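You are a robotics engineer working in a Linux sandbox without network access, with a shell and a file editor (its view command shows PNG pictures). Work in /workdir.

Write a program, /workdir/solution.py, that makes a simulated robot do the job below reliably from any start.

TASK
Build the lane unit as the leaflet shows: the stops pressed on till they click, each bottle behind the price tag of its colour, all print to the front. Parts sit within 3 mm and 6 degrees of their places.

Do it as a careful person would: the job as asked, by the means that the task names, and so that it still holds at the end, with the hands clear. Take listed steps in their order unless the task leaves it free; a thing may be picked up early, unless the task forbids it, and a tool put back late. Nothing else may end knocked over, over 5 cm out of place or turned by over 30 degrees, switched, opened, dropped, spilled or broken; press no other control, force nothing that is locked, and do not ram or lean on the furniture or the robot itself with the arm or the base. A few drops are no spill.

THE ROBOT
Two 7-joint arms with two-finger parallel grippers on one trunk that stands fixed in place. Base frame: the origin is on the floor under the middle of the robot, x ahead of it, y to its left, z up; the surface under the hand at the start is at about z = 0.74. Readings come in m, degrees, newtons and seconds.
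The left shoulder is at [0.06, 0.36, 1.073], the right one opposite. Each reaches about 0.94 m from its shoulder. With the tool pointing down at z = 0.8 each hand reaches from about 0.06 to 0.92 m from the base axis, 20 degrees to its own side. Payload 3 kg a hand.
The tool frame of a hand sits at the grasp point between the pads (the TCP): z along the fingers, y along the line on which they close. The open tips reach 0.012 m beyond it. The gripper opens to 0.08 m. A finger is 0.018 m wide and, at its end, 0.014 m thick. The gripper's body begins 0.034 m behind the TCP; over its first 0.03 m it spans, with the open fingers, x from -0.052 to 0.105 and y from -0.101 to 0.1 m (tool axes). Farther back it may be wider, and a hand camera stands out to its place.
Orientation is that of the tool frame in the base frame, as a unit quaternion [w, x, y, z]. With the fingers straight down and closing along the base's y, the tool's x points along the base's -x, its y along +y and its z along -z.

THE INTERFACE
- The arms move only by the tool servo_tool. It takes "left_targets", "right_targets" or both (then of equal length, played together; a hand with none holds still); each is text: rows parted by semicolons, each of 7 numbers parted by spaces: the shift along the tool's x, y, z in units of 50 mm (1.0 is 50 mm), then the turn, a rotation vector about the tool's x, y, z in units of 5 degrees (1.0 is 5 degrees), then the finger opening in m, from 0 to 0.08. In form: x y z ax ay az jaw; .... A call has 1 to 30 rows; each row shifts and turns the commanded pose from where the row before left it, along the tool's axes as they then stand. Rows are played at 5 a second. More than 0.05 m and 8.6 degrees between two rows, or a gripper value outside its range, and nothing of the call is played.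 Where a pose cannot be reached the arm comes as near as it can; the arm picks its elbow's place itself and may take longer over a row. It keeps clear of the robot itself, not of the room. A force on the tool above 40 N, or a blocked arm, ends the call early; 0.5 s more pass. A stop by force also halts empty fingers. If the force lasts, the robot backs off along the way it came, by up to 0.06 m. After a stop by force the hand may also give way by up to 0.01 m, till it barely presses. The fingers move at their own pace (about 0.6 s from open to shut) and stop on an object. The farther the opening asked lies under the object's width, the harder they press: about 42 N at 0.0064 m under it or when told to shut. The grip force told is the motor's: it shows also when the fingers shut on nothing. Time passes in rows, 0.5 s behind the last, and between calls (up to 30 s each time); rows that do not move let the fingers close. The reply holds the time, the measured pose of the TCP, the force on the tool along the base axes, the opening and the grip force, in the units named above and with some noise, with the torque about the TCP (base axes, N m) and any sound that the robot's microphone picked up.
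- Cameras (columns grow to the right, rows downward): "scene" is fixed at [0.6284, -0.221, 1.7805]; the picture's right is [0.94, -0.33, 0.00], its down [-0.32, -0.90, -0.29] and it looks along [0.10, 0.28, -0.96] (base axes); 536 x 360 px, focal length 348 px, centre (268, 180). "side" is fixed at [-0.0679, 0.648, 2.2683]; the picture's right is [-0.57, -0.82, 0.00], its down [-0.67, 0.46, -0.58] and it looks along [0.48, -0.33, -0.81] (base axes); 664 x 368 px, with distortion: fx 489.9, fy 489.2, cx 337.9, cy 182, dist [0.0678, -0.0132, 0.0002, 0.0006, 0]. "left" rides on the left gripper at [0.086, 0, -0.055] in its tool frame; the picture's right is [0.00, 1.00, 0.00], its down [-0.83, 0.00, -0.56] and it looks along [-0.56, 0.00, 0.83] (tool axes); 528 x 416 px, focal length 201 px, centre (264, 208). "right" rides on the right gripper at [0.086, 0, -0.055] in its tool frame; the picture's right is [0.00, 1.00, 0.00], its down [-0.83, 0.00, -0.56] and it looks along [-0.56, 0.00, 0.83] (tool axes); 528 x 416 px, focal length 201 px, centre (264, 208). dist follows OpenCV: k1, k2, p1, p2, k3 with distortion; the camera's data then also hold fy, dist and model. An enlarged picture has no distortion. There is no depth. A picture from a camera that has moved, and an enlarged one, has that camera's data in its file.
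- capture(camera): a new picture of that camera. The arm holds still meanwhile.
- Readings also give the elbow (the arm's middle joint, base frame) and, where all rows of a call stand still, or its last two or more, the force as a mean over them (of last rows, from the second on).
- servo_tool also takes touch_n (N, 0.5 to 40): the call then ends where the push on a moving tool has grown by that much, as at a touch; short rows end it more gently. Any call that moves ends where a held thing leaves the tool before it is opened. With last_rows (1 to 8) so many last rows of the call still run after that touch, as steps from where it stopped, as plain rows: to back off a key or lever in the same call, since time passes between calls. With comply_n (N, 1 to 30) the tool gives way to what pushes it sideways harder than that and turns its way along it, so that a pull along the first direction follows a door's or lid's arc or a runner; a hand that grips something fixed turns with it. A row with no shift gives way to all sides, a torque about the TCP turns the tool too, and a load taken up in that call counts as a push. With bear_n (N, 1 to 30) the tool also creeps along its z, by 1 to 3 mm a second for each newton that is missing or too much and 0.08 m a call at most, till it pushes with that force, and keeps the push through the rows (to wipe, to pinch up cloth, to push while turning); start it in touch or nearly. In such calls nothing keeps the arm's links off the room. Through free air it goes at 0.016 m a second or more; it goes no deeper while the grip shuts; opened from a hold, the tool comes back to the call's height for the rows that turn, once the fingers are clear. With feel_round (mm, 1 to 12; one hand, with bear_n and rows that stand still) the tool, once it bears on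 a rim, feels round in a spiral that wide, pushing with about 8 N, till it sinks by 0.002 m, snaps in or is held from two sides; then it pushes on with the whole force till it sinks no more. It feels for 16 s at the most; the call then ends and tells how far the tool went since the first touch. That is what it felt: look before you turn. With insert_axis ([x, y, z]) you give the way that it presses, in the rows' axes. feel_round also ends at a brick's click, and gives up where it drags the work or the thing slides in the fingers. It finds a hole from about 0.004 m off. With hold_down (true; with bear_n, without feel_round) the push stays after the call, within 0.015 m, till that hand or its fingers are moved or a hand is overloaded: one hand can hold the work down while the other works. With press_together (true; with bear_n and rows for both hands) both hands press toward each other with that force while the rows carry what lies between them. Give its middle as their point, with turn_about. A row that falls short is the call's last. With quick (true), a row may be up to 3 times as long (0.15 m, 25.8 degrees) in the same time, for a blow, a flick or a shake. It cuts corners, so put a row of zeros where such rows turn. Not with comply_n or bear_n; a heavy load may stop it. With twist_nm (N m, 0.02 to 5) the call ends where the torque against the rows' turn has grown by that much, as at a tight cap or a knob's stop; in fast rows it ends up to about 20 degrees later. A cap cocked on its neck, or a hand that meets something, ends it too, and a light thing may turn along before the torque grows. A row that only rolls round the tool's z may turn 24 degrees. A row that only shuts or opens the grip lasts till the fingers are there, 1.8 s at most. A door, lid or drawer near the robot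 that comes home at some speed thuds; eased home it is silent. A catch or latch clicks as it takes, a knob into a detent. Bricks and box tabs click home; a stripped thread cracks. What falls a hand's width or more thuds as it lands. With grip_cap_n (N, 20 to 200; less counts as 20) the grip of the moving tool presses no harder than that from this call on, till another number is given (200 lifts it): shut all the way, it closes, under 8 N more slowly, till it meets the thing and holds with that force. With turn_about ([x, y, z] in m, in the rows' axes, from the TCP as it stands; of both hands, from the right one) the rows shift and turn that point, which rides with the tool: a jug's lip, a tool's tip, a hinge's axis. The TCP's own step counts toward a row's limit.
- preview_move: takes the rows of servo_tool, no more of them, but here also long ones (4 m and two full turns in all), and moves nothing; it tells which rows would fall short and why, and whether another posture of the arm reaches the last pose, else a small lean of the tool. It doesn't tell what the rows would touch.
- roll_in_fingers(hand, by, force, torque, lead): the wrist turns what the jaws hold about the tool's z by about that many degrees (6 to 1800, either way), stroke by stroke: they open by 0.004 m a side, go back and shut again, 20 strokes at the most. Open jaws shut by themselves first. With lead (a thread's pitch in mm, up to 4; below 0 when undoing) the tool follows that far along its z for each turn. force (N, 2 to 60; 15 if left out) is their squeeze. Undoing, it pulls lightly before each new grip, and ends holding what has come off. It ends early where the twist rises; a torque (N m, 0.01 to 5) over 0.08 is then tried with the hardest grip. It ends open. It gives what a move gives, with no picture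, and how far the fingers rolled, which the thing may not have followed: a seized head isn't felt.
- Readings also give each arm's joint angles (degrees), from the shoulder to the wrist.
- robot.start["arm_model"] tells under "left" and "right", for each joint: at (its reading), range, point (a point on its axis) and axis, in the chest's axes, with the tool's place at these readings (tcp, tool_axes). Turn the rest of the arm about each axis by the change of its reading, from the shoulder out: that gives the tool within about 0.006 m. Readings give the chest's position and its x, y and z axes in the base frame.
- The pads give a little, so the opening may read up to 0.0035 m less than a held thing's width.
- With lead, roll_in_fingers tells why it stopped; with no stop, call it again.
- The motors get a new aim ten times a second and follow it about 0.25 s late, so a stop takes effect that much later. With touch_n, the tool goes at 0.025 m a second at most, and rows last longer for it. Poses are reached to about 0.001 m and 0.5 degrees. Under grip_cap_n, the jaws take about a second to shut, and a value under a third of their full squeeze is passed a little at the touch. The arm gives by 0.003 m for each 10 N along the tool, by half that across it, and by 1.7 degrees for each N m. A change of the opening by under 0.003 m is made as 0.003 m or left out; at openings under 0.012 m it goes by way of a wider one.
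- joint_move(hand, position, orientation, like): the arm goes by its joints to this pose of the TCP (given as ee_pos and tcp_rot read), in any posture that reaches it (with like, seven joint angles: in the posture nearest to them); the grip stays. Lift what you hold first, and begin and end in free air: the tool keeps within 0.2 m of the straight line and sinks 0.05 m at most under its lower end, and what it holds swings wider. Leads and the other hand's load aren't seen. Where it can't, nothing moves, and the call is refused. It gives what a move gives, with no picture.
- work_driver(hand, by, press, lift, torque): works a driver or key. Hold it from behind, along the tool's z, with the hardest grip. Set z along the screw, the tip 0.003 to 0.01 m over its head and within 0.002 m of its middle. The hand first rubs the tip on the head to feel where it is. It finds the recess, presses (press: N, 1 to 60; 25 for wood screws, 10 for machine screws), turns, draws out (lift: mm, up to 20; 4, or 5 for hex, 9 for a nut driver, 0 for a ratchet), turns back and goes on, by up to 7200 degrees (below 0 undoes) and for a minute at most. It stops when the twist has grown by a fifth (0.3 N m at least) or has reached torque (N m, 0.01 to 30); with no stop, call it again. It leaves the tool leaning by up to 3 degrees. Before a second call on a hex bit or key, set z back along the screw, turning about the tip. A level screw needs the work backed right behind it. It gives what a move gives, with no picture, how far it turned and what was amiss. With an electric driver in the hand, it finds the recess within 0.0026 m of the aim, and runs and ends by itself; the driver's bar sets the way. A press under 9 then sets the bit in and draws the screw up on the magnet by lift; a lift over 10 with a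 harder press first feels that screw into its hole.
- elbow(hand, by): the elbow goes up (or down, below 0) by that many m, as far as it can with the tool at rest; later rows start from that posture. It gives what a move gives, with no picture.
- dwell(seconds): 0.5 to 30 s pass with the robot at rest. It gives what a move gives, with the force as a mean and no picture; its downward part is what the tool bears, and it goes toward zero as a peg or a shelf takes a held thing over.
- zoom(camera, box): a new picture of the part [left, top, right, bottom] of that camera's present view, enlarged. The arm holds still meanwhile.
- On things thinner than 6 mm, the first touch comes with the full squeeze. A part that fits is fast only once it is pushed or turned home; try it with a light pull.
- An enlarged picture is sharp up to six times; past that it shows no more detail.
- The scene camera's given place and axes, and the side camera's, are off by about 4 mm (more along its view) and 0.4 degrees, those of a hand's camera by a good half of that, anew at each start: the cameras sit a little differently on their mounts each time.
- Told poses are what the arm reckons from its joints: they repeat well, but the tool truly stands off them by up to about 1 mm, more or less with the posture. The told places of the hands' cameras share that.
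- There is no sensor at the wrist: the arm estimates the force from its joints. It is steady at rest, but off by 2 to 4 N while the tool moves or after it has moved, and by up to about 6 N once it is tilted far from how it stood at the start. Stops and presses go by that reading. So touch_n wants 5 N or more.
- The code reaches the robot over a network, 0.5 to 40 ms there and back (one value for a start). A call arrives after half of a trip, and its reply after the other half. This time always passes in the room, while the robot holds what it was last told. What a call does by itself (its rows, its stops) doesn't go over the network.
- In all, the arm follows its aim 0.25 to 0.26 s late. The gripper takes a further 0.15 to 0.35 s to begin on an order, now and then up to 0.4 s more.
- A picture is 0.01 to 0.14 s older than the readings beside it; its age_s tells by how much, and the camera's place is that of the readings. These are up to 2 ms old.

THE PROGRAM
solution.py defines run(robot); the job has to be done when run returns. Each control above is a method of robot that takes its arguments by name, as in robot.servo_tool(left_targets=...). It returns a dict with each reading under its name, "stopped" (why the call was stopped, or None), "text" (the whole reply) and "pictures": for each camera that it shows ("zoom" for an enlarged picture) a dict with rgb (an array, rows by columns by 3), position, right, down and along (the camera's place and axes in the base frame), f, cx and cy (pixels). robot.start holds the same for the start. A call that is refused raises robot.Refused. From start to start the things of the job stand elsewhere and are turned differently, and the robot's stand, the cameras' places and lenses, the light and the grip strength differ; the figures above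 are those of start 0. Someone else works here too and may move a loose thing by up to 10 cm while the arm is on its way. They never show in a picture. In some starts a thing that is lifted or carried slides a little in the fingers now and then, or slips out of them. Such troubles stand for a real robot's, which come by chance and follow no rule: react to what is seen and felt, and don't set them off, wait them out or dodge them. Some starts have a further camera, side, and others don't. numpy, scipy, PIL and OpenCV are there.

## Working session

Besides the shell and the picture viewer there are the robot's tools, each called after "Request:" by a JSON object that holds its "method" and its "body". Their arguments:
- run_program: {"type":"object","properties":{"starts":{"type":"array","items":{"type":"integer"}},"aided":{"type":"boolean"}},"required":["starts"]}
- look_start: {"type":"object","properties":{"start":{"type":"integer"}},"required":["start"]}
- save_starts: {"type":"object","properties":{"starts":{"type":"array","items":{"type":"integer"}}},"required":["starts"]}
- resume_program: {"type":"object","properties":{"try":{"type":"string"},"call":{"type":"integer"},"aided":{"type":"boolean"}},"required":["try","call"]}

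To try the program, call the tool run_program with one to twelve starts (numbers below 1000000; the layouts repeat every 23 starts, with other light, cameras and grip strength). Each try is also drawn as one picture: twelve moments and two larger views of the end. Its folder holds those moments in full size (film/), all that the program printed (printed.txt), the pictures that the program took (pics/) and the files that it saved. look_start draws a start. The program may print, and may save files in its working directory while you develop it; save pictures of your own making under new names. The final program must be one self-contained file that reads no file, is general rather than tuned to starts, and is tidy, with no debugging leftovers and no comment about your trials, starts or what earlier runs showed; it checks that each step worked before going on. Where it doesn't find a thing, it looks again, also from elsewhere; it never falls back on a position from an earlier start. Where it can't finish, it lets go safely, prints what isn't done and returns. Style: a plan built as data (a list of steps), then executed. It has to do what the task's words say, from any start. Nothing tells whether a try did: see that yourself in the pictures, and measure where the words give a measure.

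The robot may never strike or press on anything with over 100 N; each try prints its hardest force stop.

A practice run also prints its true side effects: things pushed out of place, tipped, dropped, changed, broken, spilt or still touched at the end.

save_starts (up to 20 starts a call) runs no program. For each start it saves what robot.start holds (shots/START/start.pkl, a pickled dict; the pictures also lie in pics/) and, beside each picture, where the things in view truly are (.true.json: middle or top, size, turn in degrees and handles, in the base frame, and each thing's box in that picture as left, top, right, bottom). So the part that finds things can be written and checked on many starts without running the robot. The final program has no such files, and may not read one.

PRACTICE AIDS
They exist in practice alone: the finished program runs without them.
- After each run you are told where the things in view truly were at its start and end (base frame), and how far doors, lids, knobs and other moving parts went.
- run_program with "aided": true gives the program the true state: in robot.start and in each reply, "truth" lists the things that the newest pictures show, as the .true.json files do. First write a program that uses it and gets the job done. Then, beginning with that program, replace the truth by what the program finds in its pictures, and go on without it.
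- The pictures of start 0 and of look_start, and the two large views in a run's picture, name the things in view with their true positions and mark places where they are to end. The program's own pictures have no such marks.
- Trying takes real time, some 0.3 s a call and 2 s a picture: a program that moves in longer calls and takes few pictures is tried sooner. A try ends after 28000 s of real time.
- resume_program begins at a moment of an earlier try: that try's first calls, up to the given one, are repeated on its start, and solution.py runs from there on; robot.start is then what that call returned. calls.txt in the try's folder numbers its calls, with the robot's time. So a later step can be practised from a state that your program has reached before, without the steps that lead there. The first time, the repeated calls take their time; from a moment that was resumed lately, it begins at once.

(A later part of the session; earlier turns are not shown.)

```bash
cd /workdir && wc -l src/* && cat src/a_geom.py src/b_parts.py
```

```text
  194 src/a_geom.py
  200 src/b_parts.py
  274 src/c_vision.py
  226 src/d_scene.py
  173 src/e_arm.py
  310 src/f_plan.py
  359 src/g_cell.py
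   71 src/h_steps.py
 1807 total
import heapq
from collections import Counter
from contextlib import suppress
from dataclasses import dataclass, field, replace
from functools import cached_property, lru_cache
from itertools import islice, product

import cv2
import numpy as np
from scipy.spatial.transform import Rotation

# Lengths are in mm and angles in degrees; poses are 4 x 4 matrices in the robot's base frame.
X, Y, Z = np.eye(3)


# ---------------------------------------------------------------- poses

def unit(v):
    return v / np.maximum(np.linalg.norm(v, axis=-1, keepdims=True), 1e-12)


def shift(*offset):
    T = np.eye(4)
    T[:3, 3] = np.ravel(offset)
    return T


def raised(pose, height):
    return shift(0, 0, height) @ pose


def turn(axis, degrees=1.0):
    T = np.eye(4)
    T[:3, :3] = Rotation.from_rotvec(np.asarray(axis, float) * degrees, degrees=True).as_matrix()
    return T


def turn_about(point, rotvec):
    return shift(point) @ turn(rotvec) @ shift(-np.asarray(point, float))


def inv(T):
    return np.linalg.inv(T)


def apply(T, points):
    return np.asarray(points, float) @ T[:3, :3].T + T[:3, 3]


def rotvec(T):
    return Rotation.from_matrix(T[:3, :3]).as_rotvec(degrees=True)


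def angle(A, B):
    return np.linalg.norm(rotvec(inv(A) @ B))


def distance(A, B):
    return np.linalg.norm(A[:3, 3] - B[:3, 3])


def between(A, B, part):
    return shift(part * (B[:3, 3] - A[:3, 3])) @ A @ turn(rotvec(inv(A) @ B), part)


def levelled(T):
    """The same pose turned the least way that makes one of its axes upright."""
    axis = T[:3, np.abs(T[2, :3]).argmax()]
    tilt = np.cross(axis * np.sign(axis[2]), Z)
    return turn_about(T[:3, 3], unit(tilt) * np.degrees(np.arcsin(np.linalg.norm(tilt)))) @ T


def distinct(poses, count):
    """The first few poses that differ clearly from one another."""
    kept = []
    for pose in poses:
        if all(angle(pose, other) > 25 or distance(pose, other) > 15 for other in kept):
            kept.append(pose)
        if len(kept) == count:
            break
    return kept


# ---------------------------------------------------------------- shapes

class Solid:
    """A convex outline drawn out along one axis, with its edges rounded."""

    def __init__(self, outline, low, high, axis=2, radius=0.0, smooth=False):
        a, b, c = np.roll(np.eye(3), -axis - 1, axis=0)
        ring = np.array([u * a + v * b for u, v in outline])
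        along = unit(np.roll(ring, -1, axis=0) - ring)
        sides = np.cross(along, c)
        if np.sum(sides * (ring - ring.mean(0))) < 0:
            sides = -sides
        self.corners = np.vstack([ring + low * c, ring + high * c])
        self.normals = np.vstack([sides, -c, c])
        self.offsets = (self.corners @ self.normals.T).max(0)
        self.edges, self.triangles = [], []
        for i, (p, q) in enumerate(zip(ring, np.roll(ring, -1, axis=0))):
            p0, q0, m0, p1, q1, m1 = (point + level * c for level in (low, high) for point in (p, q, ring.mean(0)))
            self.edges += [(p0, q0, sides[i], -c, radius), (p1, q1, sides[i], c, radius),
                           (p0, p1, sides[i], sides[i - 1], 0.0 if smooth else radius)]
            self.triangles += [(p0, q0, q1, sides[i]), (p0, q1, p1, sides[i]), (p0, q0, m0, -c), (p1, q1, m1, c)]


def box(x0, x1, y0, y1, z0, z1, radius=0.0):
    return Solid([(x0, y0), (x1, y0), (x1, y1), (x0, y1)], z0, z1, 2, radius)


class Shape:
    """Solids that move as one, with points spread along their free edges and along printed borders.

    A border is given by its ends, the normal of its face and the direction in which the body's colour ends.
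    """

    def __init__(self, solids, borders=(), spacing=3.0):
        self.solids = solids
        self.normals = np.vstack([s.normals for s in solids])
        self.offsets = np.concatenate([s.offsets for s in solids])
        self.first = np.cumsum([0] + [len(s.offsets) for s in solids[:-1]])
        self.corners = np.vstack([s.corners for s in solids])
        self.low, self.high = self.corners.min(0), self.corners.max(0)
        self.middle = (self.low + self.high) / 2
        self.extent = np.linalg.norm(self.high - self.middle)
        lines = [(*edge, k, False) for k, solid in enumerate(solids) for edge in solid.edges]
        rows = []
        for p, q, na, nb, radius, owner, printed in lines + [(*border, 0.0, 0, True) for border in borders]:
            length = np.linalg.norm(q - p)
            count = max(1, round(length / spacing))
            for t in (np.arange(count) + 0.5) / count:
                rows.append([*(p + t * (q - p)), *(q - p) / length, *na, *nb, radius, length / count, owner, printed])
        rows = np.array(rows)
        self.wire = rows[:, :3]
        gaps = self.gaps(self.wire)
        gaps[np.arange(len(rows)), rows[:, 14].astype(int)] = np.inf
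        rows = rows[(gaps.min(1) > 0.3) | (rows[:, 15] > 0)]
        self.points, self.tangents, self.face_a, self.face_b = np.split(rows[:, :12], 4, axis=1)
        self.radius, self.span = rows[:, 12], rows[:, 13]
        self.owner, self.printed = rows[:, 14].astype(int), rows[:, 15] > 0

    @cached_property
    def skin(self):
        """Points strewn over the surface, and their normals."""
        triangles, random = np.vstack([s.triangles for s in self.solids]), np.random.default_rng(0)
        areas = np.linalg.norm(np.cross(triangles[:, 1] - triangles[:, 0], triangles[:, 2] - triangles[:, 0]), axis=1)
        triangles = random.choice(triangles, 1500, p=areas / areas.sum())
        points = np.einsum("nk,nkd->nd", random.dirichlet([1, 1, 1], len(triangles)), triangles[:, :3])
        free = self.gaps(points + 0.5 * triangles[:, 3]).min(1) > 0
        return points[free], triangles[free, 3]

    def gaps(self, points):
        """How far each point lies outside each solid (below 0: inside)."""
        return np.maximum.reduceat(points @ self.normals.T - self.offsets, self.first, axis=1)

    def hides(self, eye, points, grow=0.0):
        """Which solids the sight lines from the eye to the points pass through."""
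        start = self.normals @ eye - self.offsets - grow
        rate = (points - eye) @ self.normals.T
        rate[np.abs(rate) < 1e-9] = 1e-9
        t = -start / rate
        enter = np.maximum.reduceat(np.where(rate < 0, t, 0.0), self.first, axis=1)
        leave = np.minimum.reduceat(np.where(rate > 0, t, 1.0), self.first, axis=1)
        return np.maximum(enter, 0.0) < np.minimum(leave, 1.0)

    def nearest(self, points, limit):
        """The least gap between the shape and any of the points, if it is under the limit."""
        points = points[np.all((points > self.low - limit) & (points < self.high + limit), axis=1)]
        return min(limit, self.gaps(points).min()) if len(points) else limit

    def contour(self, eye):
        """The visible silhouettes and borders: indices, points and outward normals."""
        a, b, radius = self.face_a, self.face_b, self.radius[:, None]
        core = self.points - radius * (a + b) / (1 + np.sum(a * b, axis=1, keepdims=True))
        sight = unit(core - eye)
        slant_a, slant_b = np.sum(a * sight, axis=1), np.sum(b * sight, axis=1)
        index = np.flatnonzero(np.where(self.printed, slant_a < -0.25, slant_a * slant_b < 0))
        normals = unit(np.cross(self.tangents[index], sight[index]))
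        normals *= np.sign(np.sum(normals * (a * ~self.printed[:, None] + b)[index], axis=1, keepdims=True))
        points = core[index] + radius[index] * normals
        hidden = self.hides(eye, points + 0.3 * a[index] * self.printed[index, None])
        hidden[np.arange(len(index)), self.owner[index]] = False
        free = ~hidden.any(axis=1)
        return index[free], points[free], normals[free]


def clearance(shape, pose, obstacles, limit=20.0):
    """The least gap between a shape and the obstacles, if it is under the limit."""
    for other, at in obstacles:
        T = inv(at) @ pose
        corners = apply(T, shape.corners)
        if np.all(corners.min(0) < other.high + limit) and np.all(corners.max(0) > other.low - limit):
            limit = shape.nearest(apply(inv(T), other.wire), other.nearest(apply(T, shape.wire), limit))
    return limit


# ---------------------------------------------------------------- the kit
# Each part has its origin in the middle of its foot; x points to its back, y to its left.

TABLE = 740.0
FLOOR = 14.0                 # of the base, over the table
RACK_FLOOR = 6.0
LANES = {"left": 56.0, "middle": 0.0, "right": -56.0}
SLOTS = {"left": 84.0, "middle left": 28.0, "middle right": -28.0, "right": -84.0}


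def pocket(x, y, depth, width, bottom, top, wall=3):
    x0, x1, y0, y1 = x - depth / 2, x + depth / 2, y - width / 2, y + width / 2
    return [box(*sides, bottom, top, 0.55) for sides in (
        (x0 - wall, x0, y0 - wall, y1 + wall), (x1, x1 + wall, y0 - wall, y1 + wall),
        (x0, x1, y0 - wall, y0), (x0, x1, y1, y1 + wall))]


def base_shape():
    solids = [box(-70, 70, -95, 95, 0, 1.1), box(-79, 79, -105, 105, 1.1, FLOOR, 1.0),
              *pocket(-41, 0, 5, 181, FLOOR, 24), *pocket(67.5, 0, 5, 181, FLOOR, 30)]
    for y in LANES.values():
        solids += [*pocket(-67, y, 8, 45, FLOOR, 22), box(5.6, 15.6, y - 5, y + 5, FLOOR, 22.5, 1.7)]
    for y, side in product(SLOTS.values(), (-4, 4)):
        solids.append(box(-35.5, 62, y + side - 1.5, y + side + 1.5, FLOOR, 24, 0.55))
    return Shape(solids, spacing=5)


def label_borders(front, low, high):
    """The borders of a label that runs along these points of a front face, from right to left."""
    pieces = [(p, q, unit(np.cross(Z, q - p))) for p, q in zip(front, front[1:])]
    borders = [(p + z * Z, q + z * Z, face, inward) for p, q, face in pieces for z, inward in ((low, Z), (high, -Z))]
    for end, inner, face in (pieces[0], (pieces[-1][1], pieces[-1][0], pieces[-1][2])):
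        borders.append((end + low * Z, end + high * Z, face, unit(inner - end)))
    return borders


def bottle_shape():
    turns = (np.arange(24) + 0.5) * np.pi / 12
    ring = np.stack([np.cos(turns), np.sin(turns)], axis=1)
    oval = ring / np.sum(np.abs(ring) ** 2.8, axis=1, keepdims=True) ** (1 / 2.8) * [13, 19]
    body, cap = Solid(oval, 0, 82, radius=2.5, smooth=True), Solid(0.99 * oval, 82, 102, radius=2.5, smooth=True)
    front = [np.array([-13 * (1 - abs(y / 19) ** 2.8) ** (1 / 2.8), y, 0]) for y in np.linspace(-15, 15, 7)]
    neck = [(p, q, side, Z) for p, q, side, _, _ in body.edges[1::3]]
    return Shape([body, cap], label_borders(front, 23.6, 73.8) + neck)


@dataclass
class Grip:
    axis: np.ndarray         # along which the jaws close
    width: float
    points: list             # the best first
    depth: float = 0.0       # how far beyond the TCP the points lie
    spare: bool = False      # only for a part that has fallen


@dataclass(eq=False)
class Kind:
    shape: Shape
    contrast: tuple = (0, 0, 0)      # how it differs from its surroundings in lightness, red and blue
    grips: tuple = ()
    rests: tuple = ()        # turns from upright in which it may also come
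    twins: tuple = ()        # axes of the half turns that leave its outline as it is
    rack: float = 0.0        # depth of the holder in which it comes
    rim: float = 0.0         # height of the walls that it passes on the way into its place
    play: tuple = (3, 0.15, 3, 0.3, 4, 0.3)      # how far it may be off between the pads, in the tool's axes
    label: tuple = (0, 0, 0)         # half width, bottom and top of the print on its front
    cap: float = np.inf      # the height above which it has another colour

    def plain(self, turned=np.eye(4)):
        """Which points of the skin, turned so, have the part's own colour."""
        (points, normals), (half, low, high) = self.shape.skin, self.label
        _, y, z = apply(turned, points).T
        return (z < self.cap) & ~((normals @ turned[0, :3] < -0.5) & (np.abs(y) < half) & (z > low) & (z < high))

    @cached_property
    def holder(self):
        x, y, _ = self.shape.high
        floor = box(-x - 14, x + 14, -y - 22, y + 22, -RACK_FLOOR, 0)
        return Kind(Shape([floor, *pocket(0, 0, 2 * x + 1, 2 * y + 1, 0, self.rack, 4)], spacing=5))


BASE = Kind(base_shape(), (1, 0, 3))
LEAFLET = Kind(Shape([Solid([(0, 0), (0, 4), (268, 159), (268, 155)], -220, 220, axis=1)], spacing=8), (1, 0, 2))
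STOP = Kind(Shape([box(-15, -11, -17, 17, 0, 60, 0.6), box(-11, 15, -15, 15, 0, 19, 1.0)]), (-1, 0, 0),
            (Grip(Y, 34, [(-13, 0, 54), (-13, 0, 57)]), Grip(Y, 30, [(6, 0, 13), (10, 0, 15)]),
             Grip(Y, 34, [(-13, 0, 44)], spare=True), Grip(X, 30, [(0, y, 11) for y in (0, 6, -6)], spare=True),
             Grip(X, 4, [(-13, 0, 50)], spare=True)),
            rests=(turn(Y, -90),), rim=8.5, play=(3, 0.3, 3, 1, 4, 3))
DIVIDER = Kind(Shape([Solid([(0, -48), (0, 48), (48, 48), (48, -14), (22, -48)], -2, 2, axis=1, radius=0.5)]),
               (1, 0, 2),
               (Grip(Y, 4, [(x, 0, z) for x in (0, 12, 24, 36) for z in (38, 43)] + [(-29, 0, 28), (-33, 0, 26)]),
                Grip(Y, 4, [(38, 0, 24), (-36, 0, 12), (0, 0, 10), (36, 0, 10)], spare=True),
                *(Grip(Z, 48, [(x, 0, 24) for x in (16, 36, -4)], depth, True) for depth in (7, 11.5))),
               rack=10, rim=16)
TAG = Kind(Shape([box(-3.5, 3.5, -22, 22, 0, 34, 1.0)],
                 label_borders(np.outer([-19.6, 19.6], Y) - 3.5 * X, 10.4, 30.4)), (0, 0, 0),
           (Grip(X, 7, [(0, 0, 26), (0, 0, 29), (0, 0, 32)]), Grip(Y, 44, [(0, 0, 24), (0, 0, 28)]),
            Grip(X, 7, [(0, 0, 7), (0, 14, 17), (0, -14, 17)], spare=True), Grip(Z, 34, [(0, 0, 17)], 10, True),
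            *(Grip(Y, 44, [(0, 0, 17)], depth, True) for depth in (10, 14))),
           twins=(X, Y, Z), rack=8, rim=8, play=(3, 0.2, 3, 0.5, 4, 1), label=(19, 10.5, 30))
FENCE = Kind(Shape([box(-2, 2, -90, 90, 0, 36, 0.5)]), (1, -2, 2),
             (Grip(X, 4, [(0, 0, 28), (0, 0, 31), (0, 0, 34), (0, -79, 31), (0, 79, 31)]),
              Grip(X, 4, [(0, y, z) for y in (40, -40, 78, -78) for z in (27, 10)], spare=True),
              *(Grip(Z, 36, [(0, y, 18) for y in (45, -45, 0, 75, -75)], depth, True) for depth in (7, 11.5))),
             twins=(X, Y, Z), rack=12, rim=10)
BOARD = Kind(Shape([box(-2, 2, -90, 90, 0, 150, 0.5)], spacing=5), (0, -1, 0),
             (Grip(X, 4, [(0, y, 136) for y in (0, 20, -20, 40, -40, 60, -60, 76, -76)]),
              Grip(X, 4, [(0, y, z) for y in (76, -76) for z in (100, 60, 14)] + [(0, 0, 14)], spare=True)),
             twins=(Z,), rack=24, rim=16, label=(70, 112, 130))
BOTTLE = Kind(bottle_shape(), (0, 0, 0),
              tuple(Grip(axis, width, [(0, 0, z) for z in heights], depth, spare)
                    for axis, width in ((Y, 38), (X, 26))
                    for heights, depth, spare in (([90], 0, False), ([93], 7.5, False), ([93], 12.5, True),
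                                                  ([70, 50], 4, True))),
              twins=(X, Y, Z), rim=60, play=(3, 0.5, 3, 2, 4, 6), label=(13, 25, 72), cap=82)

# Bounds on log lightness, log red/green and log blue/green, each against the table top.
COLOURS = {
    "table": ((-0.7, 0.6), (-0.1, 0.1), (-0.2, 0.07)),
    "slate": ((-1.0, 0.45), (-0.24, 0.02), (0.15, 0.8)),
    "black": ((-9.0, -0.5), (-0.4, 0.1), (0.02, 0.8)),
    "white": ((-0.2, 9.0), (-0.15, 0.08), (0.06, 0.35)),
    "pale blue": ((-0.7, 9.0), (-0.55, -0.15), (0.08, 0.7)),
    "teal": ((-9.0, 0.3), (-9.0, -0.45), (-0.15, 9.0)),
    "green": ((-9.0, 0.5), (-9.0, -0.28), (-9.0, -0.28)),
    "yellow": ((-3.0, 9.0), (-0.08, 0.38), (-9.0, -0.48)),
    "orange": ((-3.0, 9.0), (0.36, 9.0), (-9.0, -0.3)),
}


@dataclass(eq=False)
class Thing:
    kind: Kind
    colour: str
    pose: np.ndarray = None      # None while it is not known where it is
    was: np.ndarray = None       # its last pose before it was lost
    seat: np.ndarray = None      # its pose on the base, once it is built in
    sunk: float = 0.0            # how much of its foot a rack hides
    faced: bool = False          # whether it is known which way round its print is

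    @property
    def shape(self):
        return self.kind.shape

    @property
    def middle(self):
        return apply(self.pose, self.shape.middle)

    @property
    def corners(self):
        return apply(self.pose, self.shape.corners)

    @property
    def loose(self):
        return bool(self.kind.grips) and self.seat is None and not self.sunk

    @property
    def resting(self):
        """Whether it stands in its rack or lies flat on the table."""
        height = self.corners[:, 2].min() - TABLE
        return angle(self.pose, levelled(self.pose)) < 0.5 and min(abs(height), abs(height - RACK_FLOOR)) < 0.5

    def lose(self):
        self.was = self.was if self.pose is None else self.pose
        self.pose, self.seat, self.sunk, self.faced = None, None, 0.0, False


def bodies(things):
    return [(thing.shape, thing.pose) for thing in things]


# ---------------------------------------------------------------- the hand, in the tool frame

@lru_cache(maxsize=None)
def hand_shape(opening):
    solids = [Solid([(-34, -18), (-34, 18), (-60, 22), (-60, -22)], -101, 101, axis=1),
              Solid([(-60, -22), (-60, 22), (-90, 32), (-110, 32), (-110, -32), (-90, -32)], -101, 101, axis=1),
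              box(-52, -22, -22, 22, -86, -42), box(76, 108, -15, 15, -82, -47),
              Solid([(-100, 22), (-80, 22), (-62, 80), (-82, 90)], -10, 10, axis=1),
              Solid([(48 * np.cos(a), 48 * np.sin(a)) for a in np.arange(8) * np.pi / 4], -270, -110)]
    for side in (-1, 1):
        for outline, half in (([(0, 12), (14, 12), (15, -6), (0, -6)], 9),
                              ([(0, -6), (15, -6), (26, -24), (26, -34), (0, -34)], 10.5)):
            solids.append(Solid([(side * (opening / 2 + y), z) for y, z in outline], -half, half, axis=0))
    return Shape(solids, spacing=4)


def finger_lines(opening):
    """Points on the edges of pads and palm, with their directions and the side that is lighter."""
    lines = [(np.array([17, -40, -35.04]), np.array([17, 40, -35.04]), 0 * Z, 16)]
    for side, (start, end, light) in product((-1, 1), (
            ((8.96, 9.49, -4), (8.96, 9.49, 8), Y), ((7.5, 3, 11.02), (7.5, 8.5, 11.02), Z),
            ((-8.75, 1.5, -5.23), (-8.75, 6.5, -5.23), -Z), ((-7, 8.02, -5.8), (7, 8.05, -5.8), Y))):
        mirror = np.array([1, side, 1])
        lines.append(((start + opening / 2 * Y) * mirror, (end + opening / 2 * Y) * mirror, light * mirror, 8))
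    rows = [[*point, *unit(end - start), *light]
            for start, end, light, count in lines for point in np.linspace(start, end, count)]
    return np.split(np.array(rows), 3, axis=1)
```

```bash
cd /workdir && cat src/c_vision.py
```

```text
# ---------------------------------------------------------------- pictures

def camera_pose(data):
    T = shift(1000 * np.asarray(data["position"]))
    T[:3, :3] = Rotation.from_matrix(np.array([data[axis] for axis in ("right", "down", "along")]).T).as_matrix()
    return T


def tones(rgb):
    log = np.log(np.maximum(rgb, 0) + 4)
    return np.stack([log.mean(-1), log[..., 0] - log[..., 1], log[..., 2] - log[..., 1]], axis=-1)


class Picture:
    def __init__(self, data, pose, hands=(), table_tone=None):
        self.rgb = cv2.GaussianBlur(data["rgb"].astype(np.float32), (0, 0), 0.7)
        self.size = np.array(self.rgb.shape[1::-1])
        self.f, self.centre = data["f"], np.array([data["cx"], data["cy"]])
        self.pose, self.hands, self.table_tone = pose, list(hands), table_tone
        self.masks = {}

    @property
    def eye(self):
        return self.pose[:3, 3]

    def pixels(self, points):
        local = (points - self.eye) @ self.pose[:3, :3]
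        return local[..., :2] / np.maximum(local[..., 2:], 1.0) * self.f + self.centre

    def grain(self, points):
        """The size of a pixel at these points."""
        return np.maximum((points - self.eye) @ self.pose[:3, 2], 1.0) / self.f

    def at_height(self, pixels, z):
        ray = np.insert((pixels - self.centre) / self.f, 2, 1.0, axis=-1) @ self.pose[:3, :3].T
        return self.eye + ray * (z - self.eye[2]) / np.minimum(ray[..., 2:], -1e-3)

    def sample(self, image, points):
        uv = (self.pixels(points) - 0.5).astype(np.float32).reshape(len(points), -1, 2)
        values = cv2.remap(image, uv, None, cv2.INTER_LINEAR, borderMode=cv2.BORDER_REPLICATE)
        return values.reshape(points.shape[:-1] + image.shape[2:])

    def shows(self, points, others=()):
        """Which points lie in the picture with neither a hand nor one of the other things before them."""
        uv = self.pixels(points)
        seen = np.all((uv > 3) & (uv < self.size - 3), axis=1)
        blinds = [(shape, pose, 1.5) for shape, pose in self.hands] + [(t.shape, t.pose, 0.0) for t in others]
        for shape, pose, grow in blinds:
            back = inv(pose)
            eye, local = apply(back, self.eye), apply(back, points)
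            ray = unit(local - eye)
            near = seen & (np.linalg.norm(np.cross(ray, shape.middle - eye), axis=1) < shape.extent + 2)
            if near.any():
                hidden = shape.hides(eye, local[near], grow)
                seen[near] = ~hidden[:, shape.gaps(eye[None])[0] > 10].any(axis=1)
        return seen

    def mask(self, colour):
        """How well each pixel has this colour, from 0 to 1."""
        if colour not in self.masks:
            tone = tones(self.rgb) - self.table_tone
            low, high = np.array(COLOURS[colour]).T
            inside = np.minimum((tone - low) / (0.06 + 0.5 * np.abs(low)), (high - tone) / (0.06 + 0.3 * np.abs(high)))
            self.masks[colour] = np.clip(0.5 + inside.min(axis=-1), 0, 1).astype(np.float32)
        return self.masks[colour]

    def covered(self, shapes):
        """The pixels that these shapes cover."""
        mask = np.zeros(self.size[::-1], np.uint8)
        for shape, pose in shapes:
            for solid in shape.solids:
                corners = apply(pose, solid.corners)
                if np.min((corners - self.eye) @ self.pose[:3, 2]) > 10:
                    hull = cv2.convexHull(self.pixels(corners).astype(np.int32))
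                    cv2.polylines(cv2.fillConvexPoly(mask, hull, 1), [hull], True, 1, 4)
        return mask > 0

    def blobs(self, thing, others):
        """Middles and areas of the patches of a thing's colour that no hand or other thing accounts for."""
        mask = ((self.mask(thing.colour) > 0.5) & ~self.covered(self.hands + bodies(others))).astype(np.uint8)
        mask = cv2.morphologyEx(mask, cv2.MORPH_OPEN, np.ones((2, 2), np.uint8))
        _, _, stats, middles = cv2.connectedComponentsWithStats(cv2.dilate(mask, np.ones((3, 3), np.uint8)))
        return middles[1:], stats[1:, cv2.CC_STAT_AREA]

    def evidence(self, thing, others):
        """How much each pixel speaks for (up to 1) or against (down to -1) the thing being there."""
        gain = 2 * self.mask(thing.colour) - 1
        gain[self.covered(bodies(t for t in others if t.kind not in (BASE, LEAFLET))) & (gain < 0)] *= 0.4
        gain[self.covered(bodies(t for t in others if t.kind is LEAFLET)) & (gain > 0)] *= 0.6
        gain[self.covered(self.hands + bodies(t for t in others if t.colour == thing.colour))] = 0
        gain[[0, -1]], gain[:, [0, -1]] = 0, 0
        return gain


def outline(picture, thing, pose, others=(), outer=False):
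    """A thing's visible contour: points, normals, directions and the length that each point stands for."""
    shape, eye = thing.shape, apply(inv(pose), picture.eye)
    index, points, normals = shape.contour(eye)
    keep = picture.shows(apply(pose, points), others) & (points[:, 2] > thing.sunk - 1)
    if outer:
        beyond = points + 1.5 * normals
        keep &= shape.printed[index] | ~shape.hides(eye, 2 * beyond - eye).any(axis=1)
        if thing.kind is BOTTLE:
            keep &= shape.owner[index] == 0
    R = pose[:3, :3].T
    return apply(pose, points[keep]), normals[keep] @ R, shape.tangents[index[keep]] @ R, shape.span[index[keep]]


def likeness(pictures, thing, pose, others=(), shifts=np.zeros((1, 3)), margin=0.0):
    """For each shift of the pose, the length of contour with the thing's colour only inside; and the whole length."""
    matched, length = np.zeros(len(shifts)), 0.0
    for picture in pictures:
        points, normals, _, spans = outline(picture, thing, pose, others, outer=True)
        if len(points):
            step = np.maximum(1.2 * picture.grain(points), max(margin, 1.0))[:, None] * normals
            mask, points = picture.mask(thing.colour), points + shifts[:, None]
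            matched += (picture.sample(mask, points - step) - picture.sample(mask, points + step)) @ spans
            length += spans.sum()
    return matched, length


def search(pictures, thing, poses, shifts, others=(), margin=0.0):
    """Each pose at its best shift, with its evidence; the best first."""
    trials = []
    for pose in poses:
        matched, length = likeness(pictures, thing, pose, others, shifts, margin)
        trials.append((matched.max() - 0.15 * length, shift(shifts[matched.argmax()]) @ pose))
    return sorted(trials, key=lambda trial: -trial[0])


def tumble(pictures, gains, kind, places):
    """Poses in any attitude near these places, by how much evidence their silhouettes cover; the best first."""
    random, shape = np.random.default_rng(0), kind.shape
    points, normals = (values[kind.plain()][:200] for values in shape.skin)

    def rated(R, middles):
        middles[:, 2] = np.maximum(middles[:, 2], TABLE - (R[:, 2] @ (shape.corners - shape.middle).T).min(1))
        spots, outward = (points - shape.middle) @ R.mT + middles[:, None], normals @ R.mT
        facing = [np.einsum("nkd,nd->nk", outward, unit(picture.eye - middles)) for picture in pictures]
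        return np.sum([p.sample(gain, spots) for p, gain in zip(pictures, gains)] * np.maximum(facing, 0), axis=(0, 2))

    R, middles = Rotation.random(2000, rng=random).as_matrix(), random.choice(places, 2000)
    scores = rated(R, middles)
    for count, rounds, size in ((2000, 3, 25), (600, 12, 15), (200, 30, 8), (60, 60, 3)):
        R, middles, scores = (values[np.argsort(-scores)[:count]] for values in (R, middles, scores))
        for _ in range(rounds):
            steps = random.normal(0, size, (count, 6)) * random.random((count, 1))
            turned = Rotation.from_rotvec(steps[:, :3], degrees=True).as_matrix() @ R
            moved = middles + steps[:, 3:] * shape.extent / 80
            better = (new := rated(turned, moved)) > scores
            R[better], middles[better], scores[better] = turned[better], moved[better], new[better]
    return [shift(middles[k]) @ turn(Rotation.from_matrix(R[k]).as_rotvec(degrees=True)) @ shift(-shape.middle)
            for k in np.argsort(-scores)]


def grid(reach, step, a=X, b=Y):
    line = np.arange(-reach, reach + step / 2, step)
    return np.array([u * a + v * b for u, v in product(line, line)])


def edge_offsets(picture, points, normals, tangents, reach, strength, image):
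    """How far along each normal the clearest edge lies, and how clear it is."""
    step = 0.5 * picture.grain(points)
    count = int(np.clip(reach / np.median(step), 3, 60))
    ticks = np.arange(-count - 2, count + 3)
    along = np.array([-2, 0, 2])[:, None] * (step[:, None] * tangents)[:, None, None]
    across = ticks[:, None, None] * (step[:, None] * normals)[:, None, None]
    profile = picture.sample(image, points[:, None, None] + across + along).mean(axis=2)
    slope, trust = strength(profile[:, :-2], profile[:, 2:])
    before, here, after = slope[:, :-2], slope[:, 1:-1], slope[:, 2:]
    peaks = np.where((here >= before) & (here > after) & (here > 0), (slope * trust)[:, 1:-1], 0.0)
    pick = np.arange(len(points)), np.argmax(peaks * np.exp(-2 * (ticks[2:-2] / count) ** 2), axis=1)
    fine = 0.5 * (before - after)[pick] / np.minimum((before - 2 * here + after)[pick], -1e-6)
    return (ticks[2:-2][pick[1]] + np.clip(fine, -1, 1)) * step, peaks[pick]


def thing_edges(picture, thing, others, reach, rough):
    """Contour points, their normals, the offsets of the edges seen there, how clear those are, and lengths."""
    points, normals, tangents, spans = outline(picture, thing, thing.pose, others, outer=rough)
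    if not len(points):
        return points, normals, spans, spans, spans

    def strength(inner, outer):
        fall = inner - outer
        if rough:
            return 6 * fall[..., 3], 1.0
        expected = ((tones(inner[..., :3]) - tones(outer[..., :3])) @ thing.kind.contrast > 0) | (fall[..., 3] > 0.1)
        return np.linalg.norm(fall[..., :3], axis=-1) / 8, np.where(expected, 1.0, 0.2)

    image = np.dstack([picture.rgb, picture.mask(thing.colour)])
    offsets, clear = edge_offsets(picture, points, normals, tangents, reach, strength, image)
    return points, normals, offsets, np.clip(clear - 0.2, 0, 1), spans


def edge_support(pictures, thing, others):
    """How much of a thing's contour lies on edges in the pictures; and how much of it is in view."""
    matched, length = 0.0, 0.0
    for picture in pictures:
        points, _, offsets, clear, spans = thing_edges(picture, thing, others, 1.5, False)
        matched += np.sum(spans * clear * np.exp(-(offsets / (0.4 + 0.6 * picture.grain(points))) ** 2))
        length += spans.sum()
    return np.array([matched, length])


def support(pictures, thing, others):
    """The same by edges and by colour."""
    matched, length = likeness(pictures, thing, thing.pose, others)
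    return (edge_support(pictures, thing, others) + [matched[0], length]) / 2


class Freedom:
    """Lets the pose of a thing or picture move about a hinge frame, by about so many mm and degrees."""

    def __init__(self, item, hinge, sigma, riders=()):
        self.item, self.hinge, self.sigma, self.riders = item, hinge, np.array(sigma, float), riders
        self.start, self.change = item.pose, np.zeros(6)

    def rates(self, points, normals):
        normals = normals @ self.hinge[:3, :3]
        return np.hstack([normals, np.radians(np.cross(apply(inv(self.hinge), points), normals))])

    def move(self, change):
        self.change = change
        self.item.pose = self.hinge @ shift(change[:3]) @ turn(change[3:]) @ inv(self.hinge) @ self.start
        for rider in self.riders:
            rider.pose = self.item.pose @ rider.seat


def adjust(freedoms, rates, offsets, weights, scale):
    """One robust least-squares step of all freedoms."""
    prior = np.concatenate([f.sigma for f in freedoms]) ** -2.0
    now = np.concatenate([f.change for f in freedoms])
    step = np.zeros(len(now))
    for widen in (3, 2, 1.5, 1, 1):
        weighted = rates.T * (weights / (1 + ((offsets - rates @ step) / (scale * widen)) ** 2) ** 2)
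        step = np.linalg.solve(weighted @ rates + np.diag(prior), weighted @ offsets - prior * now)
    for freedom, change in zip(freedoms, (now + step).reshape(-1, 6)):
        freedom.move(change)


def fit(freedoms, pictures, scene, reaches=(2.0, 1.2, 0.8), rough=False):
    """Moves things and cameras till the things' contours lie on the edges in the pictures."""
    things = [(f, thing) for f in freedoms if isinstance(f.item, Thing) for thing in (f.item, *f.riders)]
    for reach in reaches:
        rows = []
        for (own, thing), picture in product(things, pictures):
            others = [t for t in scene if t is not thing]
            points, normals, offsets, clear, spans = thing_edges(picture, thing, others, reach, rough)
            weights = clear * spans / 6 / (0.15 + 0.4 * picture.grain(points)) ** 2
            rates = [f.rates(points, normals) * (int(f is own) - int(f.item is picture)) for f in freedoms]
            rows.append(np.column_stack([*rates, offsets, weights, reach / 2 + 0.4 * picture.grain(points)]))
        rows = np.vstack(rows)
        adjust(freedoms, rows[:, :-3], *rows[:, -3:].T)


def calibrate(picture, opening):
    """Corrects a hand camera's pose in its tool frame by the fingers that it sees."""
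    points, tangents, light = finger_lines(opening)
    signed = light.any(axis=1)
    freedom = Freedom(picture, picture.pose, (1.5, 1.5, 3.0, 0.25, 0.25, 0.25))

    def strength(inner, outer):
        rise = (outer - inner).mean(axis=-1)
        return np.where(signed[:, None], rise, np.abs(rise)), 1.0

    for reach in (6, 4, 3, 2, 1, 0.6, 0.5):
        normals = unit(np.cross(tangents, points - picture.eye))
        normals *= np.where(np.sum(normals * light, axis=1) < 0, -1, 1)[:, None]
        offsets, clear = edge_offsets(picture, points, normals, tangents, reach, strength, picture.rgb)
        weights = np.clip(clear / 4 - 0.3, 0, 1) / max(0.12, reach / 6) ** 2
        adjust([freedom], -freedom.rates(points, normals), offsets, weights, reach / 2)
    return np.mean((np.abs(offsets) < 0.2) & (weights > 0))
```

```bash
cd /workdir && cat src/d_scene.py
```

```text
# ---------------------------------------------------------------- what stands where

def on_table(shape, pose, height=0.0):
    return raised(pose, TABLE + height - apply(pose, shape.corners)[:, 2].min())


def freedom_of(thing, slack):
    """A resting thing may only slide and spin; any other may move every way."""
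    held_back = 0.02 if thing.resting else slack
    return Freedom(thing, shift(thing.middle), (slack, slack, held_back, held_back, held_back, slack))


class Scene:
    """The things on the table, as the pictures have shown them."""

    def __init__(self):
        self.base, self.leaflet = Thing(BASE, "slate"), Thing(LEAFLET, "white")
        self.parts = [Thing(BOARD, "teal"), Thing(FENCE, "pale blue"),
                      *(Thing(kind, colour) for kind in (BOTTLE, TAG) for colour in ("orange", "yellow", "green")),
                      *(Thing(STOP, "black") for _ in LANES), *(Thing(DIVIDER, "white") for _ in SLOTS)]
        self.racks = {}
        self.top = np.zeros((0, 2), np.float32)

    def known(self, *but):
        for part in self.parts:
            if part.seat is not None:
                part.pose = None if self.base.pose is None else self.base.pose @ part.seat
        things = (self.base, self.leaflet, *self.racks.values(), *self.parts)
        return [thing for thing in things if thing.pose is not None and thing not in but]

    def obstacles(self, *but):
        return bodies(self.known(*but))

    def note_racks(self):
        self.racks |= {part: Thing(part.kind.holder, "table", part.pose) for part in self.parts if part.sunk}

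    def find_top(self, picture):
        """Adds what a picture shows of the table top to its outline."""
        spots = grid(900, 10) + [300, 0, TABLE]
        bare = picture.shows(spots) & (picture.sample(picture.mask("table"), spots) > 0.5)
        side = round(np.sqrt(len(spots)))
        bare = cv2.morphologyEx(bare.reshape(side, side).astype(np.uint8), cv2.MORPH_OPEN, np.ones((3, 3), np.uint8))
        patches = cv2.connectedComponents(bare)[1].ravel()
        if patches.any():
            largest = spots[patches == 1 + np.bincount(patches)[1:].argmax(), :2].astype(np.float32)
            self.top = cv2.convexHull(np.vstack([self.top, largest]))[:, 0]

    def margin(self, where):
        """How far a place lies from the edge of the table."""
        return cv2.pointPolygonTest(self.top, (float(where[0]), float(where[1])), True) if len(self.top) else 0.0

    def find_leaflet(self, pictures):
        behind = self.base.pose[:3, 3] + 230 * X
        poses = [shift(behind + y * Y) @ turn(Z, yaw) for y, yaw in product((-200, 0, 200), range(-36, 37, 4))]
        score, pose = search(pictures, self.leaflet, poses, grid(144, 12), self.known(self.leaflet), 9)[0]
        if score > 100:
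            self.leaflet.pose = pose
            fit([freedom_of(self.leaflet, 10)], pictures, self.known(), (12, 8, 5), rough=True)

    def seeds(self, thing, pictures, others):
        """Places on the table where a patch of the right colour and size is unaccounted for."""
        sides = np.sort(thing.shape.high - thing.shape.low)
        found = []
        for picture in pictures:
            for pixel, area in zip(*picture.blobs(thing, others)):
                where = picture.at_height(pixel, TABLE + min(thing.shape.middle[2], 75))
                area = area * picture.grain(where) ** 2
                if 0.4 * min(sides[0], 26) * sides[1] < area < 4 * sides[1] * sides[2] and self.margin(where) > 0:
                    found.append((area, where))
        return [where for _, where in sorted(found, key=lambda item: -item[0])[:6]]

    def standing(self, thing, pictures, others):
        """Likely poses of a thing that rests as it comes."""
        shape, trials = thing.shape, []
        reach = 12 + shape.extent / 4
        step = max(2.5, reach / 8)
        for where, rest in product(self.seeds(thing, pictures, others), (np.eye(4), *thing.kind.rests)):
            poses = [on_table(shape, shift(where) @ turn(Z, yaw) @ rest @ shift(-shape.middle),
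                              RACK_FLOOR if thing.sunk else 0) for yaw in range(-90, 270, 10)]
            trials += search(pictures, thing, poses, grid(reach, step), others, 0.5 * step)
        return distinct((pose for _, pose in sorted(trials, key=lambda trial: -trial[0])), 6)

    def fallen(self, thing, pictures, others):
        """Likely poses, in any attitude, of a part around the place where it was lost."""
        gains = [picture.evidence(thing, others) for picture in pictures]
        ground = [spot for spot in grid(300, 6) + [*thing.was[:2, 3], TABLE] if self.margin(spot) > 0]
        spots = np.reshape(ground, (-1, 1, 3)) + np.outer(np.arange(2, 50 + thing.shape.extent / 2, 6), Z)
        votes = sum(picture.sample(gain, spots) for picture, gain in zip(pictures, gains))
        if votes.max() < 0.5:
            return []
        return distinct(tumble(pictures, gains, thing.kind, spots[votes > 0.7 * votes.max()]), 6)

    def judge(self, thing, pictures, pose, rough):
        """Fits a thing from this pose on; gives the merit of the result, and that pose."""
        thing.pose = pose
        others = self.known(thing)
        if rough:
            fit([freedom_of(thing, 10)], pictures, others, (6, 4, 2.5), rough=True)
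        fit([freedom_of(thing, 3)], pictures, others, (2.5, 2.0, 1.2, 0.8))
        matched, length = support(pictures, thing, self.known(thing))
        gap = min(clearance(thing.shape, thing.pose, self.obstacles(thing)), thing.corners[:, 2].min() - TABLE)
        doubt = 0.35 - 0.05 * (thing.resting + (not rough)) + 0.03 * max(abs(gap) - 2, 0) * (not thing.sunk)
        return (matched - doubt * length if length > 2.5 * thing.shape.extent else -np.inf), thing.pose

    def share(self, thing, pictures):
        """How much of a thing's visible contour the pictures bear out."""
        matched, length = support(pictures, thing, self.known(thing))
        return matched / max(length, 1)

    def find(self, thing, pictures):
        """Looks for a thing all over the pictures; tells how well they bear out the best place."""
        before, thing.pose, rack = thing.pose, None, self.racks.get(thing)
        thing.sunk = thing.kind.rack if rack is None and thing.was is None else 0.0
        others = self.known(thing)
        guesses = self.standing(thing, pictures, others)
        if thing.was is not None and thing.kind.grips:
            guesses += [thing.was, *self.fallen(thing, pictures, others)]
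        trials = [self.judge(thing, pictures, pose, True) for pose in guesses]
        hints = [pose for pose in (before, rack and rack.pose) if pose is not None]
        for _, pose in trials:
            flat = on_table(thing.shape, levelled(pose))
            if not thing.sunk and angle(pose, flat) < 12:
                hints.append(shift(apply(pose - flat, thing.shape.middle) * [1, 1, 0]) @ flat)
        trials += [self.judge(thing, pictures, pose, False) for pose in hints]
        merit, thing.pose = max(trials, key=lambda trial: trial[0], default=(0, None))
        if merit <= 0:
            thing.pose = None
            thing.lose()
            return 0.0
        if before is None or angle(before, thing.pose) > 30:
            thing.faced = False
        self.face(thing, pictures, next(pose for pose in (before, thing.was, np.eye(4)) if pose is not None))
        return self.share(thing, pictures)

    def seek(self, thing, pictures, expected):
        """Looks further for a thing that shows badly where it is expected; another place has to be clear."""
        thing.pose = thing.was = expected
        if self.find(thing, pictures) < 0.6 and thing.pose is not None and distance(thing.pose, expected) > 6:
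            thing.pose = expected
            thing.lose()

    def check(self, thing, pictures):
        """Makes sure that a thing in view is where it was, or finds where it is now."""
        before = thing.pose
        merit, thing.pose = max((self.judge(thing, pictures, before, rough) for rough in (False, True)),
                                key=lambda trial: trial[0])
        if merit == -np.inf:
            thing.pose = before
        elif self.share(thing, pictures) < 0.45:
            self.seek(thing, pictures, before)
        else:
            self.face(thing, pictures, before)
            self.note_racks()

    def face(self, thing, pictures, like):
        """Tells by its print and cap which way round a part is; in doubt, it is like this pose."""
        kind, others = thing.kind, self.known(thing)
        if thing.faced:
            return
        points, normals = kind.shape.skin
        spots, outward, agreement = apply(thing.pose, points), normals @ thing.pose[:3, :3].T, 0.0
        for picture in pictures:
            facing = np.sum(outward * unit(picture.eye - spots), axis=1)
            seen = picture.shows(spots, others) & (facing > 0.2) & (points[:, 2] > thing.sunk)
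            agreement += (picture.sample(picture.mask(thing.colour), spots) - 0.8) * facing * seen
        turns = [turn_about(kind.shape.middle, 180 * axis) for axis in (0 * Z, *kind.twins)
                 if axis[2] or not axis.any() or thing.was is not None]
        scores = np.array([agreement @ kind.plain(turned) for turned in turns])
        likely = [thing.pose @ turned for turned, score in zip(turns, scores) if score > scores.max() - 4]
        thing.pose = min(likely, key=lambda pose: angle(pose, like))
        thing.faced = len(likely) == 1 or not any(kind.label)

    def register(self, pictures):
        """Fits the base with its parts to the pictures, and the second camera to the first; gives these freedoms."""
        base, cameras, trials = self.base, [picture.pose for picture in pictures], []
        riders = [part for part in self.parts if part.seat is not None and part.kind is not BOTTLE]
        expected = on_table(base.shape, levelled(base.pose))
        for offset in sorted(grid(5, 5), key=np.linalg.norm):
            base.pose = shift(offset) @ expected
            freedoms = [Freedom(base, shift(base.middle), (2, 2, 0.7, 0.1, 0.1, 1), riders)]
            for picture, picture.pose, slack in zip(pictures, cameras, (0.1, 1.0)):
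                freedoms.append(Freedom(picture, picture.tool, (slack, slack, slack, 0.2, 0.2, 0.2)))
            fit(freedoms, pictures, self.known(), (3.0, 2.0, 1.5, 1.0))
            matched, length = sum(edge_support(pictures, thing, self.known(thing)) for thing in (base, *riders))
            trials.append((matched / max(length, 300) - 0.08 * offset.any(), freedoms))
            if trials[0][0] > 0.52:
                break
        share, freedoms = max(trials, key=lambda trial: trial[0])
        for freedom in freedoms:
            freedom.move(freedom.change * (share > 0.4))
        return freedoms if share > 0.4 else None

    def in_hand(self, thing, pictures, freedoms=()):
        """Fits a held part, which may have slid between the pads."""
        tool, expected, others = pictures[0].tool, thing.pose, self.known(thing)
        pivots = [tool @ turn(Y, pivot) @ inv(tool) @ expected for pivot in range(-30, 31, 5)]
        slid = search(pictures, thing, pivots, grid(20, 2, tool[:3, 0], tool[:3, 2]), others)
        trials = []
        for thing.pose, bonus in ((expected, 0.08), (expected, 0.0), (slid[0][1], 0.0), (slid[1][1], 0.0)):
            if not bonus:
                fit([Freedom(thing, tool, thing.kind.play)], pictures, others, (4, 2.5), rough=True)
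            fit([Freedom(thing, tool, thing.kind.play)], pictures, others, (2.5, 1.5, 1.0))
            matched, length = support(pictures, thing, others)
            trials.append((matched - (0.3 - bonus) * length, thing.pose))
        thing.pose = max(trials, key=lambda trial: trial[0])[1]
        self.face(thing, pictures, expected)
        fit([*freedoms, Freedom(thing, tool, thing.kind.play)], pictures, self.known(), (1.0, 0.7, 0.6))

    def sits(self, part, pictures):
        """Tells whether a part that was built in is in its place; one that stands high or leans is loose again."""
        seat, place, trials = part.seat, self.base.pose @ part.seat, []
        if support(pictures, part, self.known(part))[1] < 2.5 * part.shape.extent:
            return True
        part.seat = None
        for rank, fault in enumerate((np.eye(4), shift(5 * Z), shift(10 * Z), turn(Y, 3.5), turn(Y, -3.5))):
            self.judge(part, pictures, place @ fault, False)
            trials.append((self.share(part, pictures) - 0.12 * bool(rank), part.pose))
        share, part.pose = max(trials, key=lambda trial: trial[0])
        if share < 0.36:
            self.seek(part, pictures, place)
        if part.pose is not None and angle(part.pose, place) < (2 if part.kind is BOARD else 5):
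            if np.all(np.abs(apply(part.pose - place, part.shape.middle)) < (4, 3, 3)):
                part.seat = seat
        return part.seat is not None
```

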